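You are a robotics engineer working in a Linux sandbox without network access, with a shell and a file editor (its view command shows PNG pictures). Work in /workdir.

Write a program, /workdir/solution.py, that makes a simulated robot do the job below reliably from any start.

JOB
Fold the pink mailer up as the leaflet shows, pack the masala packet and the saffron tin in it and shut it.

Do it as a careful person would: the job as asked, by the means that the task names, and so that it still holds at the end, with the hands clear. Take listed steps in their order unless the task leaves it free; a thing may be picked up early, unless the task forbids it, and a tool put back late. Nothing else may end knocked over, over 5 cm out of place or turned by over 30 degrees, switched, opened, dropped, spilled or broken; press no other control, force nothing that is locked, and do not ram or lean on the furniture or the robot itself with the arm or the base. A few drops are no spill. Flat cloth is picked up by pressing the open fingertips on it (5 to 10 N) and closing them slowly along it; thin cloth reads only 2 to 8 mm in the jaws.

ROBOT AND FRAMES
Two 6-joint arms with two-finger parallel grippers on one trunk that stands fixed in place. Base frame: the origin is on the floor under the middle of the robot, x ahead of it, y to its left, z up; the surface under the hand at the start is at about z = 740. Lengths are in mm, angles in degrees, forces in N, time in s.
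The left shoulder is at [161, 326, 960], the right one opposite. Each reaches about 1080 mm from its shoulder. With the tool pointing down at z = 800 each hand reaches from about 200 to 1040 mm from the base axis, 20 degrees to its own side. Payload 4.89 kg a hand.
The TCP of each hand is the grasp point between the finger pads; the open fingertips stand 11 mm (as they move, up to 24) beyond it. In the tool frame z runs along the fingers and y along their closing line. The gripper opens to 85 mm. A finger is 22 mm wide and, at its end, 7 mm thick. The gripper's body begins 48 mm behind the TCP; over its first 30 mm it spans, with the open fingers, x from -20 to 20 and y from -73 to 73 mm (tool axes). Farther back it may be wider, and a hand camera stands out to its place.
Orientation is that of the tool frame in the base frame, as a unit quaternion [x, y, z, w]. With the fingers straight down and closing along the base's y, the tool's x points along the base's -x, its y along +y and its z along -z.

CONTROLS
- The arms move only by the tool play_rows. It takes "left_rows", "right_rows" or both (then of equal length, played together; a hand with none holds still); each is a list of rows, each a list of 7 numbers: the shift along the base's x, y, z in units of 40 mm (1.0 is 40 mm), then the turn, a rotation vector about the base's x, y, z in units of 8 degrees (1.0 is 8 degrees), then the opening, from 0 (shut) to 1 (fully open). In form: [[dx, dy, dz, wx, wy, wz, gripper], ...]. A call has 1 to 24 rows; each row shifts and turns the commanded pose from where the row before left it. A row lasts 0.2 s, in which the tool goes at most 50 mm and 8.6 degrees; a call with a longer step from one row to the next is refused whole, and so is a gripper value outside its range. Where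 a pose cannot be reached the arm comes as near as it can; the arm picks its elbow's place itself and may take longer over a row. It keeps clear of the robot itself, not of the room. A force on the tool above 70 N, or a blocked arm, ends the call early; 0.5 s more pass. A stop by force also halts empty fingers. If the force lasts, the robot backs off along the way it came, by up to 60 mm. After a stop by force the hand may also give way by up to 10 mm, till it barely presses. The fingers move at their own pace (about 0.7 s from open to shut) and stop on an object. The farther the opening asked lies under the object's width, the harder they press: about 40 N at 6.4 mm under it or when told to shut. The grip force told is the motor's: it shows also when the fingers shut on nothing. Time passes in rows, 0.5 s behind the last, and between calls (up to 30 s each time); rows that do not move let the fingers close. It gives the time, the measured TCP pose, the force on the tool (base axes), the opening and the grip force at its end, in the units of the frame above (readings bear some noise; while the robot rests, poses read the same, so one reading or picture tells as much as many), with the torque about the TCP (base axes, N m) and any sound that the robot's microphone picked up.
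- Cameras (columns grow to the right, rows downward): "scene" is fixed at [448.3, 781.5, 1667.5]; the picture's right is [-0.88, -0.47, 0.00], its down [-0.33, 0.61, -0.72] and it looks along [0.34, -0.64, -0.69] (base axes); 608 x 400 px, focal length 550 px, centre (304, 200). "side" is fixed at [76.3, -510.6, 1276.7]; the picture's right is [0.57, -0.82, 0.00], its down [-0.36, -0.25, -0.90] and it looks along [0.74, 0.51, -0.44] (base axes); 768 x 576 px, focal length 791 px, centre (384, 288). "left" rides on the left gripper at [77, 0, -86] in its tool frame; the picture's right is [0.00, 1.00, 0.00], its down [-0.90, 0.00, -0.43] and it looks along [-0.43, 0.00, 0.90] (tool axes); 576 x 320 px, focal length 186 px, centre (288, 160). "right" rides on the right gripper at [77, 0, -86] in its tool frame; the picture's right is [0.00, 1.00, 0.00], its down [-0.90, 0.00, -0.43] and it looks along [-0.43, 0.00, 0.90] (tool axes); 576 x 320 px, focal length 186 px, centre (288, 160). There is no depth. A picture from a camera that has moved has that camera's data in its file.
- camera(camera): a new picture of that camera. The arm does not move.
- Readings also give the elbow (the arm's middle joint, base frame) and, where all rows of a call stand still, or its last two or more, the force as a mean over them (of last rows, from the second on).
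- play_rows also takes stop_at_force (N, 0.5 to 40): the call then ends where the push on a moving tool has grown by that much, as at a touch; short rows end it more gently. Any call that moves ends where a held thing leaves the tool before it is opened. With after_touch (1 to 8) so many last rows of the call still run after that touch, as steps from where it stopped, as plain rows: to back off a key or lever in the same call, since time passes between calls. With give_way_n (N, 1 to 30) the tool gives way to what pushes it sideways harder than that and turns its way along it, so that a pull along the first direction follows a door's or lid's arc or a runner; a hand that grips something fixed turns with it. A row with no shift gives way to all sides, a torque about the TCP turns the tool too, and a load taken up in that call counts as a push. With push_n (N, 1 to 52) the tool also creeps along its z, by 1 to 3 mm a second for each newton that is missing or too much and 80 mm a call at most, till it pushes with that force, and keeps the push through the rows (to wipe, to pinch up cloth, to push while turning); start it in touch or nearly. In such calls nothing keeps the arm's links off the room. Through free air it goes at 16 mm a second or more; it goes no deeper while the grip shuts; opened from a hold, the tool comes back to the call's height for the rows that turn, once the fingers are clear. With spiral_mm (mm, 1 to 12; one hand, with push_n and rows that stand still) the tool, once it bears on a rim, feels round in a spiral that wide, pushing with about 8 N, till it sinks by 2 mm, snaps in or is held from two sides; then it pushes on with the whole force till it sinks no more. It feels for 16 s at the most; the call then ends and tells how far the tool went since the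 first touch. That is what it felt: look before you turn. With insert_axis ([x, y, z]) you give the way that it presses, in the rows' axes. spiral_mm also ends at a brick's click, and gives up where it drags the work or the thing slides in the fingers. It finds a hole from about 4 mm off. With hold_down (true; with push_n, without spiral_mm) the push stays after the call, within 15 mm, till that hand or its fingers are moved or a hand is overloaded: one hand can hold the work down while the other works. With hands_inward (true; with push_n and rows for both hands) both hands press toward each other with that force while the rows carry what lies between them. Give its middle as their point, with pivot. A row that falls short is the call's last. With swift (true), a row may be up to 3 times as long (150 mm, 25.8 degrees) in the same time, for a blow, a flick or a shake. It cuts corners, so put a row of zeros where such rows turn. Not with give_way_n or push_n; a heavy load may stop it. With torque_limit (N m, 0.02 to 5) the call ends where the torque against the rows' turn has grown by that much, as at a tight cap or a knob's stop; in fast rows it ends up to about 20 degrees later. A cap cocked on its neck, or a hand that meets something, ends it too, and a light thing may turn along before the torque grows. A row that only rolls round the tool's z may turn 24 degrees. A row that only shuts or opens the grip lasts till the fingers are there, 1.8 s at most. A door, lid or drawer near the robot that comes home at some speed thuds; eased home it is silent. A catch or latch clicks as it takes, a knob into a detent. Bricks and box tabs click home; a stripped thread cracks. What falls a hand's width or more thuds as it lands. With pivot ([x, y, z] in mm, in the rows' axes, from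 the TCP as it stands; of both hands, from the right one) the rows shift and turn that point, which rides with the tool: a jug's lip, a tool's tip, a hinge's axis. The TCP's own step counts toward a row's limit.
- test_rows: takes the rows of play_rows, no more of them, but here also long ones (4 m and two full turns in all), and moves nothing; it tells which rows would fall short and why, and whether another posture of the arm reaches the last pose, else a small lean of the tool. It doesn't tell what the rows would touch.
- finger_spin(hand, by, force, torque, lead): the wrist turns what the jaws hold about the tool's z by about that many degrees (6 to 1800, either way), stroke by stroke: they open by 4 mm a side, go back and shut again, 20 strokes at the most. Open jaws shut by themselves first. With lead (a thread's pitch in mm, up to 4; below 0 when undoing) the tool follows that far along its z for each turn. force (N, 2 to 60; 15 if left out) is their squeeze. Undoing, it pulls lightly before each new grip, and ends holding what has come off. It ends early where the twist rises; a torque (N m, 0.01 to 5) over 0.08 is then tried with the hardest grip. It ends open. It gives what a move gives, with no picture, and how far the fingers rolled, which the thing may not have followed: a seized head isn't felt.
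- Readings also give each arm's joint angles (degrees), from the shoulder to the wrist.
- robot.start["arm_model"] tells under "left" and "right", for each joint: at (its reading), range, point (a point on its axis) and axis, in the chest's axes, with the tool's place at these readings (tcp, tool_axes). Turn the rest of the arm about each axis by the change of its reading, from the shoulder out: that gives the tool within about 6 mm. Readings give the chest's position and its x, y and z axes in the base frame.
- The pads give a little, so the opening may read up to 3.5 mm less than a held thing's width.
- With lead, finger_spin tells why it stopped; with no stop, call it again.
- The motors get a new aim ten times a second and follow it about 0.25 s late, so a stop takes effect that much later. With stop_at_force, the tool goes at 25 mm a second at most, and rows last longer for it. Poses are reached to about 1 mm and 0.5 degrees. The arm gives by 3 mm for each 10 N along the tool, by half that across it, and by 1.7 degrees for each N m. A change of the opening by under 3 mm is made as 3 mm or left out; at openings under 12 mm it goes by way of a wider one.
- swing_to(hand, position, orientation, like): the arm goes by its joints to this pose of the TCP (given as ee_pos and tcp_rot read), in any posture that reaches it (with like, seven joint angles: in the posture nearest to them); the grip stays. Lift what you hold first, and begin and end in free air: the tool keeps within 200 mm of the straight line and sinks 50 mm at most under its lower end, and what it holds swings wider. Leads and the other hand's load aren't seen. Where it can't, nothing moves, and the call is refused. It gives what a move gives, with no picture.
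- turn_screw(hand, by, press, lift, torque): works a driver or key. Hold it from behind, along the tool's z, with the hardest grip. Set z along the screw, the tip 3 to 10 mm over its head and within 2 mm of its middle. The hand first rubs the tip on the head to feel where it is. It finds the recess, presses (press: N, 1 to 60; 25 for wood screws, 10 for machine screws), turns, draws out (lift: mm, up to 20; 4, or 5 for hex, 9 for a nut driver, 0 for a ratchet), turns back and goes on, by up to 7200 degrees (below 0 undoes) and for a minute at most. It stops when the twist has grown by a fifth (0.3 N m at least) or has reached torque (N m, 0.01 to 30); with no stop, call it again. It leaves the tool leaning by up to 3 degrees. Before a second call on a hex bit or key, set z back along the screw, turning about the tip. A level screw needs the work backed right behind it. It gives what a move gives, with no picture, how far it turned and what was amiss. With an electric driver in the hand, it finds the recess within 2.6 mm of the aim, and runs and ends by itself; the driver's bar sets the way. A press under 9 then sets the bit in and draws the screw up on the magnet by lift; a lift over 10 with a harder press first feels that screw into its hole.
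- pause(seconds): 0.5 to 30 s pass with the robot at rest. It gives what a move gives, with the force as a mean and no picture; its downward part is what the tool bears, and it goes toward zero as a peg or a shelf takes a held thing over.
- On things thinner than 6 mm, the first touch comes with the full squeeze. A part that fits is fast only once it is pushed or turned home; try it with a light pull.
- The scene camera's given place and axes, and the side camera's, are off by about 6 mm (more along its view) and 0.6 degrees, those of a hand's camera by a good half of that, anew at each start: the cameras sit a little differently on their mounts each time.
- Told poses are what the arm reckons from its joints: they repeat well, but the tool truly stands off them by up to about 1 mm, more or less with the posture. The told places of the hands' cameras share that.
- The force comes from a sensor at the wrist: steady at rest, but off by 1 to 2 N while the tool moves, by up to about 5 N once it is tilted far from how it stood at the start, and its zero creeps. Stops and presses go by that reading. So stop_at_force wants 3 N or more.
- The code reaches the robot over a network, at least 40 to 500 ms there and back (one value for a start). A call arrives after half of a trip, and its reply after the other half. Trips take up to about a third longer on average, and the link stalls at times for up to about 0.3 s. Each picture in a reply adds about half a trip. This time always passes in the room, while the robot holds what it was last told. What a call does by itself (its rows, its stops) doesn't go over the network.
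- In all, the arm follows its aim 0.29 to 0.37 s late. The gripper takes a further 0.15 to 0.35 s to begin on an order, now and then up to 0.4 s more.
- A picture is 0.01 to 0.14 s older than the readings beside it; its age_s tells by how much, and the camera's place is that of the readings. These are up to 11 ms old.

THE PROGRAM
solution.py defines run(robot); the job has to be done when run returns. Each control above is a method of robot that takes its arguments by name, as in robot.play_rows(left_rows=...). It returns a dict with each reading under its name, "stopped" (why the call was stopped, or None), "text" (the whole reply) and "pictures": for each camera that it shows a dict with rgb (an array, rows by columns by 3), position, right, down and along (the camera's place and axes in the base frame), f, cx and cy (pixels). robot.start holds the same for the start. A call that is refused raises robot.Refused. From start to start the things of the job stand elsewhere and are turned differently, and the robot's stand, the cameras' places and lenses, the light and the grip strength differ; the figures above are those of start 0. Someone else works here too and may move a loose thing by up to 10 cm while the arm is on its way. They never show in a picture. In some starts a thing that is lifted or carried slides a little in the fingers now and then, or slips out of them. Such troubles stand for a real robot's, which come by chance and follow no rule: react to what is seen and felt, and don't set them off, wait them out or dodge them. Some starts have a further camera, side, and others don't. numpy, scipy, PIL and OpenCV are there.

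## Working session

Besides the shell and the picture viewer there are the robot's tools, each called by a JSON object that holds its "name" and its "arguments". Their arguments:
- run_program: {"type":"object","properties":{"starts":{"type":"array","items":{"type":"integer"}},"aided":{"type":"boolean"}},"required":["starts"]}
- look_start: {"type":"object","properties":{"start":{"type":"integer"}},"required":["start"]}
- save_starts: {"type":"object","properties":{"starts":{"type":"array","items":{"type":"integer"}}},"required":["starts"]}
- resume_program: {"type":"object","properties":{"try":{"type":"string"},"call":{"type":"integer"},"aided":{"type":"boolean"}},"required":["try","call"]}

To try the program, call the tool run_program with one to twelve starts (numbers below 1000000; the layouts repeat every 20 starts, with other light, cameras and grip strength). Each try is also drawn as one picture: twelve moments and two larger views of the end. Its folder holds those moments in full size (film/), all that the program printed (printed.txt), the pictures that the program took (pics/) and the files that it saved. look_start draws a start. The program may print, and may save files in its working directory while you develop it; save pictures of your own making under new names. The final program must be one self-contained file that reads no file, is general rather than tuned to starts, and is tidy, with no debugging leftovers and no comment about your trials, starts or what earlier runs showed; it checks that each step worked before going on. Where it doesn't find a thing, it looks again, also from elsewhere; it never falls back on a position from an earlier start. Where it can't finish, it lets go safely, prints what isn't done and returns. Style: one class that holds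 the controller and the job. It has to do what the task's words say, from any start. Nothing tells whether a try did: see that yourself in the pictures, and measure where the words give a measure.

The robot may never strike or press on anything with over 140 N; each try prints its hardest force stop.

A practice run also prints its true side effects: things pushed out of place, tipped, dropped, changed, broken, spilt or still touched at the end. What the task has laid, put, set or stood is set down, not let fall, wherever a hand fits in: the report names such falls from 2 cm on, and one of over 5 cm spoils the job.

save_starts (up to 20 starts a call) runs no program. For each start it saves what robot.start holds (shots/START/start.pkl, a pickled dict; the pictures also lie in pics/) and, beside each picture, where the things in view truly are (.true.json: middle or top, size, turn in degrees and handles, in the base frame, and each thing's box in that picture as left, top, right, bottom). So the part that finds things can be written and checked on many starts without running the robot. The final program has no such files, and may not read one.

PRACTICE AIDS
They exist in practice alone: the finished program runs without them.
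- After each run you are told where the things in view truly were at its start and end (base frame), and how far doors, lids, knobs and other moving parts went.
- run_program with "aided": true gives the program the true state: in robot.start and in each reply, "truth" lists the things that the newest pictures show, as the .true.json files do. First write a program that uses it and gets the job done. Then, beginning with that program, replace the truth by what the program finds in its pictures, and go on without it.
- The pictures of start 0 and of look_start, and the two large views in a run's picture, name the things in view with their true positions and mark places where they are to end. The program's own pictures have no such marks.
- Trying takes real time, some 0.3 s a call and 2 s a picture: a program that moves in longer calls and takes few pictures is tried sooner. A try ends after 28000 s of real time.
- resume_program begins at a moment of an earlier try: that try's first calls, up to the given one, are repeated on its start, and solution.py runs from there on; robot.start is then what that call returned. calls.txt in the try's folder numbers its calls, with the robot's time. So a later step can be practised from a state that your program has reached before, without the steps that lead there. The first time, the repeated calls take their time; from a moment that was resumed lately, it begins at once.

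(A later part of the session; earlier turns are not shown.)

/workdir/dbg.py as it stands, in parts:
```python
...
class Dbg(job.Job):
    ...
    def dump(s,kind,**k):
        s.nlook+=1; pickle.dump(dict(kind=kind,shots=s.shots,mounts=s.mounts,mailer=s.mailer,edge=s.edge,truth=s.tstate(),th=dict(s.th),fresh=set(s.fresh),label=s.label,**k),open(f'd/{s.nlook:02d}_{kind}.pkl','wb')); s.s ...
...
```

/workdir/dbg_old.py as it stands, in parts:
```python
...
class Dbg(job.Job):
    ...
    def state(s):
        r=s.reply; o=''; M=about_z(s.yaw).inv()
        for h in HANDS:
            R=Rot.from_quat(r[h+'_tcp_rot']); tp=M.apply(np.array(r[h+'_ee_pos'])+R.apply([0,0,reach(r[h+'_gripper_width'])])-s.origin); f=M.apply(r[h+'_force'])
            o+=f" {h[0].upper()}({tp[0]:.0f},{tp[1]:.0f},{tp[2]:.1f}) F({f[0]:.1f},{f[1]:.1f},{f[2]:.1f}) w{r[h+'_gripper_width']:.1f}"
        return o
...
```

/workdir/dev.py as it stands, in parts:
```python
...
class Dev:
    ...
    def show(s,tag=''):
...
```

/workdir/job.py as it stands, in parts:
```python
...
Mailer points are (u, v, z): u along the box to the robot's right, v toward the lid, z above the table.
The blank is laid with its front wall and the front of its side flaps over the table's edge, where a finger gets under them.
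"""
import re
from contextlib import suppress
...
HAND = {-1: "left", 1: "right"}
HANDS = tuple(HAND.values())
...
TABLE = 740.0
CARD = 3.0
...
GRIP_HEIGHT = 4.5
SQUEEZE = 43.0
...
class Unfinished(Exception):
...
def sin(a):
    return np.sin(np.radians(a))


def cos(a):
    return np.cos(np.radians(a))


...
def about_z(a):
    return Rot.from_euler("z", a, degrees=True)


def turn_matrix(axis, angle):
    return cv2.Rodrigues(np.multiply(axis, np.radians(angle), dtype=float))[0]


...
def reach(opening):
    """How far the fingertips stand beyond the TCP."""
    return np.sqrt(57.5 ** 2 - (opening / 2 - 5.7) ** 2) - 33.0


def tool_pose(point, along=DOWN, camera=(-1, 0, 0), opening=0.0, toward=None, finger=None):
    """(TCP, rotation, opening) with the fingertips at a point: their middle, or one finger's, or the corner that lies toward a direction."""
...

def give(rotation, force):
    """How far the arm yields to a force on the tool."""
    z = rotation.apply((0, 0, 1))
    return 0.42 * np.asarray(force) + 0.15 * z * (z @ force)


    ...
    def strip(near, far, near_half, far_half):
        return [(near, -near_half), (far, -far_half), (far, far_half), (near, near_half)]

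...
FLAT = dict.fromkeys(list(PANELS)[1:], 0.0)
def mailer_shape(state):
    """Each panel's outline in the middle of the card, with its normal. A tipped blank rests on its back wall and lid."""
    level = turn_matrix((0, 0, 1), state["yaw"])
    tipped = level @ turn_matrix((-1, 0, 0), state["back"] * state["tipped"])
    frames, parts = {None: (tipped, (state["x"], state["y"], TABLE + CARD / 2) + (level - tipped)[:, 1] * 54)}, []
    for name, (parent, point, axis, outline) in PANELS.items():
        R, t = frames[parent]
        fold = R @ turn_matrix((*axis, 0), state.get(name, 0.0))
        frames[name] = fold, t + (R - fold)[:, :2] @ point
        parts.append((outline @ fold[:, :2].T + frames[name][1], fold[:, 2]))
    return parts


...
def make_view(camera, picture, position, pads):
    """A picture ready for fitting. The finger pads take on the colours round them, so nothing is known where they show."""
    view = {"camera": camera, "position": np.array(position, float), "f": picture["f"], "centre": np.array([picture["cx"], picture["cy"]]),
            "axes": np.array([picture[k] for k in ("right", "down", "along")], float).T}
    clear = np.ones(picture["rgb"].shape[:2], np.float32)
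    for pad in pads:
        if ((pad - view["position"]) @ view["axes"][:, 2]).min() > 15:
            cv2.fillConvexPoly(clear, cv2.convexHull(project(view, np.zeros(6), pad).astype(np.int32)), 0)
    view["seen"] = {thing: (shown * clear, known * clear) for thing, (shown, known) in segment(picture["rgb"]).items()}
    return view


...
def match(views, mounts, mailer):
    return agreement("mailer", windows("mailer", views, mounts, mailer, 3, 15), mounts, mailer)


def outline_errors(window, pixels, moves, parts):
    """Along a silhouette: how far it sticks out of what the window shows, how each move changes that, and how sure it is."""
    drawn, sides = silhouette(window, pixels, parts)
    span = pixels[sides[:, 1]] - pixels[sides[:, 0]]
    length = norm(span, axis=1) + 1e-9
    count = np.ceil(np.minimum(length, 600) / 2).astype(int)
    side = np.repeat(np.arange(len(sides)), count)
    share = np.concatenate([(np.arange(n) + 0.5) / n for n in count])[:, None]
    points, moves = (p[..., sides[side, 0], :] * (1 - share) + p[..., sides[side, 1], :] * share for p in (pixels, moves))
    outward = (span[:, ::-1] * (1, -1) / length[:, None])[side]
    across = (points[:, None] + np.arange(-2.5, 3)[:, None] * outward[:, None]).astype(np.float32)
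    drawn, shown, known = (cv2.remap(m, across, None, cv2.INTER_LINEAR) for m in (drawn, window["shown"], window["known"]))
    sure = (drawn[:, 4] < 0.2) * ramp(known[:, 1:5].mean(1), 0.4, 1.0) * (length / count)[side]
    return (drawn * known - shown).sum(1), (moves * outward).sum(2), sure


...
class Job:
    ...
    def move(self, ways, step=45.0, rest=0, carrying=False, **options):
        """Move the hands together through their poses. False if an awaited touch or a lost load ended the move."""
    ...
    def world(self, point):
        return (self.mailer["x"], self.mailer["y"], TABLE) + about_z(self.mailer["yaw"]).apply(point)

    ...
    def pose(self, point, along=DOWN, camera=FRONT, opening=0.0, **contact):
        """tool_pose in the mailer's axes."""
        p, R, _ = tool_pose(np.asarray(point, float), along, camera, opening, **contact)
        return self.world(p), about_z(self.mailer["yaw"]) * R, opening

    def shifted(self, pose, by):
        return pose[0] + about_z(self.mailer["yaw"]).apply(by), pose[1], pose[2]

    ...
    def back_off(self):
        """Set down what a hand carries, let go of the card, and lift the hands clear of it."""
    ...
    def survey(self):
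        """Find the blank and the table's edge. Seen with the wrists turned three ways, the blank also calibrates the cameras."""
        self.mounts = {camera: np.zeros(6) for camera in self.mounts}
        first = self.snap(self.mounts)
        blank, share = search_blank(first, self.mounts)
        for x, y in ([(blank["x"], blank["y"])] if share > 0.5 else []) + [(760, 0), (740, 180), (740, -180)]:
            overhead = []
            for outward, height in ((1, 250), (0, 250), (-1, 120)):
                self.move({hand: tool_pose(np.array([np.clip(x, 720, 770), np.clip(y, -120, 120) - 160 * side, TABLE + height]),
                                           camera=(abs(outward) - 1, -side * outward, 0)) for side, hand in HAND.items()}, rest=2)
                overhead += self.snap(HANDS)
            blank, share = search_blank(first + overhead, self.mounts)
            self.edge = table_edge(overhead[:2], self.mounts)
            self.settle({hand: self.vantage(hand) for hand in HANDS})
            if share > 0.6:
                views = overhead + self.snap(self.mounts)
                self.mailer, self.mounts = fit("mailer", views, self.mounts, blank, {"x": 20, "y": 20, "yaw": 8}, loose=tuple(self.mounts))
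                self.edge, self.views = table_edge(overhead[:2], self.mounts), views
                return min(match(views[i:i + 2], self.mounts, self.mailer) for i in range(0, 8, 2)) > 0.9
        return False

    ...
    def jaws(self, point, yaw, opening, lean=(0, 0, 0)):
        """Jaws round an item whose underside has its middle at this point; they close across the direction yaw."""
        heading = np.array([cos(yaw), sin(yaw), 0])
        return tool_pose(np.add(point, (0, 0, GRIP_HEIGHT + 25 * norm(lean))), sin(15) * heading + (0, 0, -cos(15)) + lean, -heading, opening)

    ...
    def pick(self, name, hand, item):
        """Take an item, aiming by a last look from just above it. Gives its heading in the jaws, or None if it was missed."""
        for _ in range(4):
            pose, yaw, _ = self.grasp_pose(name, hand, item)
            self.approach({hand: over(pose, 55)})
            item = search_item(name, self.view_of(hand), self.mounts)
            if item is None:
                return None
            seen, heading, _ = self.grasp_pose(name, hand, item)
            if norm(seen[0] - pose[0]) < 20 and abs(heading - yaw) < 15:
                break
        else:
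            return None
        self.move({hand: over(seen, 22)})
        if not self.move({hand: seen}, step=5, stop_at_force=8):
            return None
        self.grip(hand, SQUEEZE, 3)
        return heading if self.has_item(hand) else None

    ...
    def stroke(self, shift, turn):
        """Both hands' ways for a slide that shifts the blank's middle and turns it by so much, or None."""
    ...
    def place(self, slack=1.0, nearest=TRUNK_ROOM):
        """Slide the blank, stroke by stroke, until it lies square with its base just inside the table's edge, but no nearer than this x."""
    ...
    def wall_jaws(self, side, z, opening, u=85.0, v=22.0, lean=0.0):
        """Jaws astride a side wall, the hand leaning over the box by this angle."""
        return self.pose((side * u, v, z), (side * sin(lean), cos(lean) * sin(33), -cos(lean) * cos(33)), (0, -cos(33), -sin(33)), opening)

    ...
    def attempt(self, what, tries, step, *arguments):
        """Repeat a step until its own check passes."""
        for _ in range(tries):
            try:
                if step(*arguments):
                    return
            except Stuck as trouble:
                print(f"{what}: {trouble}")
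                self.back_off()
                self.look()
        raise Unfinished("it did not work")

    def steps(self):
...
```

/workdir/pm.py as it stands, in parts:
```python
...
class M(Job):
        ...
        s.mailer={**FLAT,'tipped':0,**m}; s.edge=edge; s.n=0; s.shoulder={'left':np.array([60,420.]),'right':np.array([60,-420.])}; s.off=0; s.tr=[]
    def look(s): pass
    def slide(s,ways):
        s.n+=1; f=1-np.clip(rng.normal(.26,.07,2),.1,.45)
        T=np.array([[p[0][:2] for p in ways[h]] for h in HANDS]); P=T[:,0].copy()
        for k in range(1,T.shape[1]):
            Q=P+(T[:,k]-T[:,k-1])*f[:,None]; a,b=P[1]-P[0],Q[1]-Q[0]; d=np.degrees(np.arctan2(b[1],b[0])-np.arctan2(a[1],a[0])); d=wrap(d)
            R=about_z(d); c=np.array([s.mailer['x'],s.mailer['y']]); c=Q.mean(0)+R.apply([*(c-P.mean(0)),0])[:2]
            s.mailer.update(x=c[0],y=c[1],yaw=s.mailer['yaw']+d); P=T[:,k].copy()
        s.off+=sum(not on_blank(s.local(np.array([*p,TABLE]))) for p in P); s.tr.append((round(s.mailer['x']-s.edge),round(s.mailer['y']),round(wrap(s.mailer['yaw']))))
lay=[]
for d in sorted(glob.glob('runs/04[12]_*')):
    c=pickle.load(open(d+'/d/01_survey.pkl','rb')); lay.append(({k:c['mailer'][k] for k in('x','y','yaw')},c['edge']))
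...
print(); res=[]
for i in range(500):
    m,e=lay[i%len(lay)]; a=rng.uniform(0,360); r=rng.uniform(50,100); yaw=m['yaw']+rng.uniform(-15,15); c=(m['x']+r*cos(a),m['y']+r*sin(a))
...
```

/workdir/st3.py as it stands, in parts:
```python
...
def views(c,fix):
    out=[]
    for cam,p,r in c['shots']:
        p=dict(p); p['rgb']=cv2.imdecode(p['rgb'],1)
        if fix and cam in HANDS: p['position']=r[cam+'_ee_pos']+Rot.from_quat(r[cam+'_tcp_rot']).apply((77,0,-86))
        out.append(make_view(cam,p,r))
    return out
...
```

```bash
cd /workdir && python3 - <<'E'
s=open('pm.py').read()
s=s.replace("T=np.array([[p[0][:2] for p in ways[h]] for h in HANDS])","T=np.array([[(p[0]+p[1].apply((0,0,reach(0))))[:2] for p in ways[h]] for h in HANDS])")
s=s.replace("    def look(s): pass\n","    def look(s): pass\n    def place(s):\n        try: return Job.place(s)\n        except Stuck: return False\n")
s=s.replace("runs/04[12]_*","runs/04[127]_*").replace("range(500)","range(600)")
open('pm.py','w').write(s)
E
timeout 500 python3 pm.py 2>&1 | cut -c1-260 | tail -22
```

```text
[568, 570, 622, 624, 672]
175 568 True 4 0 | -112 624 True 2 0 | -12 570 True 3 0 | 49 622 True 5 0 | -73 624 True 1 0 | 176 570 True 4 0 | -123 570 True 1 0 | 57 622 True 6 0 | -81 570 True 1 0 | -113 568 True 2 0 | -112 624 True 2 0 | 32 672 True 4 0 | -120 568 True 2 0 | -66 570 Tru
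False 570.5 310 -155 -21 []
False 570.5 298 -175 -17 []
False 570.5 292 -207 -6 []
[0.995      2.77333333 0.02      ] [1 7 1] 11.806679725646973
```

```bash
cd /workdir && python3 -m pyflakes job.py 2>&1 | head; python3 -m black --version 2>&1 | head -1; awk 'length>120' job.py | wc -l; awk 'length>130' job.py | wc -l; awk 'length>130 {print FILENAME":"FNR": "$0}' job.py | cut -d: -f2- | sed 's/:  */: /' | cut -c1-175
```

```text
python3.13: No module named pyflakes
python3.13: No module named black
63
28
81: """(TCP, rotation, opening) with the fingertips at a point: their middle, or one finger's, or the corner that lies toward a direction."""
160: return lambda s: [((prism + s["halo"] * outward) @ turn_matrix((0, 0, 1), s["yaw"]).T + (s["x"], s["y"], s["z"]), np.zeros(3))]
208: view = {"camera": camera, "position": np.array(position, float), "f": picture["f"], "centre": np.array([picture["cx"], picture["cy"]]),
298: """Fit a thing's silhouettes to the views. spread tells how far each value may be off; the loose cameras' mounts are fitted too."""
347: spread = {"x": 10, "y": 10, "yaw": 6, **{c: 10 if c in doubts or state[c] > 10 and c in ("front", "back") else 3 for c in FLAT}}
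424: path += [{h: (last[h][0] + d * k / n, Rot.from_rotvec(w * k / n) * last[h][1], goal[h][2]) for h, (d, w) in legs.items()}
436: rows = {h + "_rows": [[*((b[h][0] - a[h][0]) / 40).tolist(), *((b[h][1] * a[h][1].inv()).as_rotvec(degrees=True) / 8).tolist(),
503: return tool_pose(np.array([self.edge - 50 + away, out * (160 + away), TABLE + 210 + away / 2]), sin(35) * heading + (0, 0, -cos(35)), -heading)
525: return self.on_tool(hand, [(x, side * (opening / 2 + y), reach(opening) + z) for x in (-14, 14) for y in (-3, 12) for z in (-50, 3)])
554: self.mailer, self.mounts = fit("mailer", views, self.mounts, blank, {"x": 20, "y": 20, "yaw": 8}, loose=tuple(self.mounts))
560: """Stand back and measure the mailer's place and creases, starting from the angles that the last moves should have left."""
580: shift = np.hypot(state["x"] - self.mailer["x"], state["y"] - self.mailer["y"]) + 2 * abs(state["yaw"] - self.mailer["yaw"])
607: return tool_pose(np.add(point, (0, 0, GRIP_HEIGHT + 25 * norm(lean))), sin(15) * heading + (0, 0, -cos(15)) + lean, -heading, opening)
710: return self.jaws(self.world((u, v, CARD)), self.mailer["yaw"] + 90, SQUEEZE, about_z(self.mailer["yaw"]).apply((u / 380, 0, 0)))
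741: self.move({HAND[side]: [self.pose((side * 150, -80, 130), (-side, 1, -2), camera=(side, -1, 0)), self.shifted(rim, (side * 25, 0, 30))]})
746: """Slide an item in the box or beside it, the shut fingertips pressing on its top and the hand leaning away from the wall."""
748: first, last = (self.pose((u, v, floor + ITEM_HEIGHT), (u * lean, sin(15), -cos(15)), toward=DOWN) for u, v in (start, goal))
756: """Look into the box and do what is due. The open jaws fit only its middle, so the tin is set down there and slid aside."""
776: spots = np.array([(side * u, v, 0.0) for side, hand in HAND.items() for panel, points in DRAG_SPOTS.items() for u, v in points
800: """Slide the blank, stroke by stroke, until it lies square with its base just inside the table's edge, but no nearer than this x."""
809: ways = next(filter(None, (self.stroke(share * shift, share * by) for shift, by in options for share in (1, 0.75, 0.5, 0.3))), None)
927: """The left fingers draw their ears together, which stands both long walls up; the right hand pinches its ears to keep them so."""
958: return self.pose((side * u, v, z), (side * sin(lean), cos(lean) * sin(33), -cos(lean) * cos(33)), (0, -cos(33), -sin(33)), opening)
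964: way = [self.wall_push(side, 88 + 112 * cos(a) + 7 * sin(a), -12, 112 * sin(a) - 6 * cos(a), 32, 45) for a in range(30, 91, 10)]
995: self.move({hand: [self.wall_jaws(side, z, 15, u + outward) for z in (19, 19, 0, 0)] + [self.wall_jaws(side, 23, 15, u)]}, step=5)
1041: return np.array([0, 54 + 65 * cos(88), CARD / 2 + 65 * sin(88)]), np.array([0, cos(slope), sin(slope)]), np.array([0, -sin(slope), cos(slope)])
1078: return {hand: [self.wing_jaws(side, max(wing, self.mailer[hand + " wing"]), *rest) for wing, *rest in poses] for side, hand in HAND.items()}
1117: way = [*np.linspace((lid, tuck, 36), (48, 120, 36), 12), (53, 122, 36), (58, 122, 35), (63, 119, 32), (68, 112, 26), (73, 103, 19), (78, 94, 12)]
```

```bash
cd /workdir && python3 - <<'E'
s=open('job.py').read()
def rep(a,b,n=1):
    global s
    assert s.count(a)==n,(a,s.count(a)); s=s.replace(a,b)
rep('''                self.back_off()
                self.look()
''','''                self.back_off()
                if self.mailer:
                    self.look()
''')
rep('''The blank is laid with its front wall and the front of its side flaps over the table's edge, where a finger gets under them.
''','''The blank is laid with its front wall and the front of its side flaps over the table's edge, where a finger gets
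under them. A pose is (TCP, rotation, opening). Every step ends with a look at the mailer, and is repeated if need be.
''')
for a,b in [
('(TCP, rotation, opening) with the fingertips at a point: their middle, or one finger\'s, or the corner that lies toward a direction.','The pose with the fingertips at a point: their middle, one finger\'s, or their corner toward a direction.'),
('Fit a thing\'s silhouettes to the views. spread tells how far each value may be off; the loose cameras\' mounts are fitted too.','Fit a thing\'s silhouettes, and the loose cameras\' mounts, to the views. spread: how far a value may be off.'),
('Stand back and measure the mailer\'s place and creases, starting from the angles that the last moves should have left.','Stand back and measure the mailer\'s place and creases, starting from the angles that are expected.'),
('Slide an item in the box or beside it, the shut fingertips pressing on its top and the hand leaning away from the wall.','Slide an item in the box or beside it by pressing on its top, the hand leaning away from the wall.'),
('Look into the box and do what is due. The open jaws fit only its middle, so the tin is set down there and slid aside.','Look into the box and do what is due. Open jaws fit only its middle, so the tin is slid aside from there.'),
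('Slide the blank, stroke by stroke, until it lies square with its base just inside the table\'s edge, but no nearer than this x.','Slide the blank until it lies square, its base just inside the table\'s edge but no nearer than this x.'),
('The left fingers draw their ears together, which stands both long walls up; the right hand pinches its ears to keep them so.','The left fingers draw their ears together, which stands the long walls up; the right ones pinch theirs.'),
('Each panel\'s outline in the middle of the card, with its normal. A tipped blank rests on its back wall and lid.','Each panel\'s outline in mid-card, with its normal. A tipped blank rests on its back wall and lid.'),
('A picture ready for fitting. The finger pads take on the colours round them, so nothing is known where they show.','A picture ready for fitting. The finger pads take on the colours round them, so they count as unknown.'),
('Along a silhouette: how far it sticks out of what the window shows, how each move changes that, and how sure it is.','Along a silhouette: how far it sticks out of what is shown, how each move changes that, and how sure it is.'),
('Find the blank and the table\'s edge. Seen with the wrists turned three ways, the blank also calibrates the cameras.','Find the blank and the table\'s edge. Seen with the wrists turned three ways, it calibrates the cameras.'),
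('Take an item, aiming by a last look from just above it. Gives its heading in the jaws, or None if it was missed.','Take an item, aiming by a last look from just above it. Gives its heading, or None if it was missed.'),
]: rep(a,b)
rep('''    return lambda s: [((prism + s["halo"] * outward) @ turn_matrix((0, 0, 1), s["yaw"]).T + (s["x"], s["y"], s["z"]), np.zeros(3))]
''','''
    def shape(state):
        points = (prism + state["halo"] * outward) @ turn_matrix((0, 0, 1), state["yaw"]).T
        return [(points + (state["x"], state["y"], state["z"]), np.zeros(3))]

    return shape
''')
rep('''        spread = {"x": 10, "y": 10, "yaw": 6, **{c: 10 if c in doubts or state[c] > 10 and c in ("front", "back") else 3 for c in FLAT}}
''','''        free = doubts + [crease for crease in ("front", "back") if state[crease] > 10]
        spread = {"x": 10, "y": 10, "yaw": 6, **{crease: 10 if crease in free else 3 for crease in FLAT}}
''')
rep('''            rows = {h + "_rows": [[*((b[h][0] - a[h][0]) / 40).tolist(), *((b[h][1] * a[h][1].inv()).as_rotvec(degrees=True) / 8).tolist(),
                                   float(b[h][2] / 85)] for a, b in zip([self.aim] + part, part)] for h in hands}
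''','''            rows = {h + "_rows": [row_between(a[h], b[h]) for a, b in zip([self.aim] + part, part)] for h in hands}
''')
rep('''def give(rotation, force):''','''def row_between(start, end):
    turn = (end[1] * start[1].inv()).as_rotvec(degrees=True)
    return [*((end[0] - start[0]) / 40).tolist(), *(turn / 8).tolist(), float(end[2] / 85)]


def give(rotation, force):''')
rep('''        return tool_pose(np.array([self.edge - 50 + away, out * (160 + away), TABLE + 210 + away / 2]), sin(35) * heading + (0, 0, -cos(35)), -heading)
''','''        point = np.array([self.edge - 50 + away, out * (160 + away), TABLE + 210 + away / 2])
        return tool_pose(point, sin(35) * heading + (0, 0, -cos(35)), -heading)
''')
rep('''        shift = np.hypot(state["x"] - self.mailer["x"], state["y"] - self.mailer["y"]) + 2 * abs(state["yaw"] - self.mailer["yaw"])
        return before < 0.6 or shift > 9 and after > before + 0.03
''','''        dx, dy, turn = (state[key] - self.mailer[key] for key in ("x", "y", "yaw"))
        return before < 0.6 or np.hypot(dx, dy) + 2 * abs(turn) > 9 and after > before + 0.03
''')
rep('''        return tool_pose(np.add(point, (0, 0, GRIP_HEIGHT + 25 * norm(lean))), sin(15) * heading + (0, 0, -cos(15)) + lean, -heading, opening)
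''','''        along = sin(15) * heading + (0, 0, -cos(15)) + lean
        return tool_pose(np.add(point, (0, 0, GRIP_HEIGHT + 25 * norm(lean))), along, -heading, opening)
''')
rep('''        return self.jaws(self.world((u, v, CARD)), self.mailer["yaw"] + 90, SQUEEZE, about_z(self.mailer["yaw"]).apply((u / 380, 0, 0)))
''','''        lean = about_z(self.mailer["yaw"]).apply((u / 380, 0, 0))
        return self.jaws(self.world((u, v, CARD)), self.mailer["yaw"] + 90, SQUEEZE, lean)
''')
rep('''        self.move({HAND[side]: [self.pose((side * 150, -80, 130), (-side, 1, -2), camera=(side, -1, 0)), self.shifted(rim, (side * 25, 0, 30))]})
''','''        outside = self.pose((side * 150, -80, 130), (-side, 1, -2), camera=(side, -1, 0))
        self.move({HAND[side]: [outside, self.shifted(rim, (side * 25, 0, 30))]})
''')
rep('''            ways = next(filter(None, (self.stroke(share * shift, share * by) for shift, by in options for share in (1, 0.75, 0.5, 0.3))), None)
''','''            strokes = (self.stroke(share * shift, share * by) for shift, by in options for share in (1, 0.75, 0.5, 0.3))
            ways = next(filter(None, strokes), None)
''')
rep('''        return self.pose((side * u, v, z), (side * sin(lean), cos(lean) * sin(33), -cos(lean) * cos(33)), (0, -cos(33), -sin(33)), opening)
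''','''        along = (side * sin(lean), cos(lean) * sin(33), -cos(lean) * cos(33))
        return self.pose((side * u, v, z), along, (0, -cos(33), -sin(33)), opening)
''')
rep('''        self.move({hand: [self.wall_jaws(side, z, 15, u + outward) for z in (19, 19, 0, 0)] + [self.wall_jaws(side, 23, 15, u)]}, step=5)
''','''        down = [self.wall_jaws(side, z, 15, u + outward) for z in (19, 19, 0, 0)]
        self.move({hand: down + [self.wall_jaws(side, 23, 15, u)]}, step=5)
''')
rep('''        return np.array([0, 54 + 65 * cos(88), CARD / 2 + 65 * sin(88)]), np.array([0, cos(slope), sin(slope)]), np.array([0, -sin(slope), cos(slope)])
''','''        hinge = np.array([0, 54 + 65 * cos(88), CARD / 2 + 65 * sin(88)])
        return hinge, np.array([0, cos(slope), sin(slope)]), np.array([0, -sin(slope), cos(slope)])
''')
rep('''        way = [*np.linspace((lid, tuck, 36), (48, 120, 36), 12), (53, 122, 36), (58, 122, 35), (63, 119, 32), (68, 112, 26), (73, 103, 19), (78, 94, 12)]
''','''        way = [*np.linspace((lid, tuck, 36), (48, 120, 36), 12),
               (53, 122, 36), (58, 122, 35), (63, 119, 32), (68, 112, 26), (73, 103, 19), (78, 94, 12)]
''')
open('job.py','w').write(s)
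E
cat > wrap.py <<'E'
import re,ast
src=open('job.py').read(); out=[]; stack=[]
def scan(l,stack):
    stack=list(stack); c=[]; q=None
    for i,ch in enumerate(l):
        if q:
            if ch==q: q=None
        elif ch in '"\'': q=ch
        elif ch in '([{': stack.append(i)
        elif ch in ')]}': stack.pop()
        elif ch==' ' and stack and l[:i].strip():
            if re.match(r' (for|if) ',l[i:]): c.append((len(stack),0,i,stack[-1]))
            elif l[i-1]==',' and not re.search(r'for [\w, (*]*$',l[:i]): c.append((len(stack),1,i,stack[-1]))
    return c,stack
doc=False
for l in src.split('\n'):
    if l.count('"""')==1: doc=not doc; out.append(l); continue
    if doc or '"""' in l or l.lstrip().startswith('#'): out.append(l); continue
    if stack and out: 
        l=' '*(stack[-1]+1)+l.lstrip()
    while len(l)>120:
        c=[x for x in scan(l,stack)[0] if x[2]<=120 and x[3]+1+len(l)-x[2]-1<=120 and x[3]<75]
        if not c: break
        d,k,i,col=min(c,key=lambda x:(x[0],x[1],-x[2]))
        out.append(l[:i]); stack=scan(l[:i],stack)[1]; l=' '*(col+1)+l[i+1:]
    out.append(l); stack=scan(l,stack)[1]
new='\n'.join(out); assert ast.dump(ast.parse(new))==ast.dump(ast.parse(src)); open('job_w.py','w').write(new)
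E
python3 wrap.py; diff job.py job_w.py | grep '^>' | cut -c3-; echo ----; awk 'length>120 {print FNR": "$0}' job_w.py
```

```text
              "back": [(15, -25), (15, 25), (120, -30), (120, 30), (50, 86), (45, 145), (45, 195), (40, 252),
                       (102, 178)]}
            panels[f"{hand} {name}"] = parent, (side * outline[0][0], 0), (0,
                                                                           -side), [(side * u, v) for u, v in outline]
    view = {"camera": camera, "position": np.array(position, float), "f": picture["f"],
            "centre": np.array([picture["cx"], picture["cy"]]),
        both, either = both + np.minimum(drawn,
                                         window["shown"]).sum(), either + np.maximum(drawn, window["shown"]).sum()
    points, moves = (p[..., sides[side, 0], :] * (1 - share) + p[..., sides[side, 1], :] * share
                     for p in (pixels, moves))
    drawn, shown, known = (cv2.remap(m, across, None, cv2.INTER_LINEAR)
                           for m in (drawn, window["shown"], window["known"]))
        return {**guess, **dict(zip(spread, values))}, {**mounts,
                                                        **dict(zip(loose, values[len(spread):].reshape(-1, 6)))}
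            trials = [(SHAPES[thing](state), cameras)
                      for state, cameras in map(unpack, [x, *(x + 0.01 * np.eye(len(x)))])]
            state = best(state, [{crease: angle, "tipped": poise} for angle in range(0, 91, 10) for poise in poises],
                         0.006)
    shifts = [{"x": expected["x"] + dx, "y": expected["y"] + dy} for dx in range(-100, 101, 20)
              for dy in range(-100, 101, 20)]
        self.aim[hand] = self.reply[hand + "_ee_pos"] - give(R,
                                                             self.reply[hand + "_force"] - self.tare[hand]), R, opening
            path += [{h: (last[h][0] + d * k / n, Rot.from_rotvec(w * k / n) * last[h][1], goal[h][2])
                      for h, (d, w) in legs.items()}
        return self.pose((u, v, CARD), (-np.sign(u) * sin(lean), cos(lean) * sin(pitch), -cos(lean) * cos(pitch)),
                         toward=DOWN)
        self.move({hand: [over(spot, 3), over(spot, 1), pressing(spot, force)] for hand, spot in spots.items()},
                  step=10, rest=1)
        return self.on_tool(hand, [(x, side * (opening / 2 + y), reach(opening) + z) for x in (-14, 14)
                                   for y in (-3, 12) for z in (-50, 3)])
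                self.move({hand: tool_pose(np.array([np.clip(x, 720, 770), np.clip(y, -120, 120) - 160 * side,
                                                     TABLE + height]),
                                           camera=(abs(outward) - 1, -side * outward, 0))
                           for side, hand in HAND.items()}, rest=2)
                self.mailer, self.mounts = fit("mailer", views, self.mounts, blank, {"x": 20, "y": 20, "yaw": 8},
                                               loose=tuple(self.mounts))
                state = fit("mailer", views, self.mounts, search_blank(views, self.mounts)[0],
                            {"x": 20, "y": 20, "yaw": 8})[0]
        usable = bare & (grid[..., 0] > self.edge + 90) & (norm(grid - self.shoulder[HAND[-out]],
                                                                axis=2) < WRIST_REACH - 60)
            way = [self.aim[hand], over(self.aim[hand], 18), over(beside, 18), over(beside, 90),
                   over(self.box_jaws(u, -5), 87)]
                if moved or abs(offset) > 12 or self.carry(hand,
                                                           [over(place, 82)]) and not self.set_down(hand, place, 57):
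        first, last = (self.pose((u, v, floor + ITEM_HEIGHT), (u * lean, sin(15), -cos(15)), toward=DOWN)
                       for u, v in (start, goal))
        spots = np.array([(side * u, v, 0.0) for side, hand in HAND.items() for panel, points in DRAG_SPOTS.items()
                          for u, v in points
        left, right = (borne & (norm(tracks[..., :2] - self.shoulder[hand], axis=2).max(0) < WRIST_REACH)
                       for hand in HANDS)
        return {hand: [tool_pose(point + (0, 0, CARD), *axis, toward=DOWN)
                       for point, axis in zip(tracks[:, spot], axes)]
        return self.pose((32, hinge_v, CARD / 2) + radius * out - CARD / 2 * normal, (0, sin(pitch), -cos(pitch)),
                         toward=normal)
        point = (side * 85, end * 54, CARD / 2) + np.interp(angle, (0, 90),
                                                            (26, 14)) * up + 39 * out - CARD / 2 * normal
            return self.wall_push(side, 88 + 112 * cos(angle) + 7 * sin(angle), v, 112 * sin(angle) - 12 * cos(angle),
                                  0, 56, 0.0)
        way = [self.wall_push(side, 88 + 112 * cos(a) + 7 * sin(a), -12, 112 * sin(a) - 6 * cos(a), 32, 45)
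               for a in range(30, 91, 10)]
        if np.hypot(self.mailer["x"] - self.edge - INSET,
                    self.mailer["y"]) + 3 * abs(wrap(self.mailer["yaw"] + 90)) > 45:
            return {hand: [self.wing_jaws(side, max(wing, self.mailer[hand + " wing"]), *rest) for wing, *rest in poses]
                    for side, hand in HAND.items()}
        self.move(both([(a, 0) for a in range(0, 97, 8)] + [(np.interp(a, (20, 36), (96, 92)), a)
                                                            for a in range(4, 37, 4)]))
        way = {"right": [self.pose((150, -90, 230), camera=(1, -1, 0), opening=ASTRIDE), over(first, 70),
                         over(first, 25)]}
----
411:             self.lens[hand] = self.aim[hand][1].inv().apply(robot.start["pictures"][hand]["position"] - self.aim[hand][0])
1007:         """Raise a side wall, roll its lining over the ears, pinch the two together and press the rim till the tabs click."""
1176:         return self.mailer["lid"] > 55 and self.mailer["tuck"] > 92 and min(self.mailer[hand + " wing"] for hand in HANDS) > 75
```

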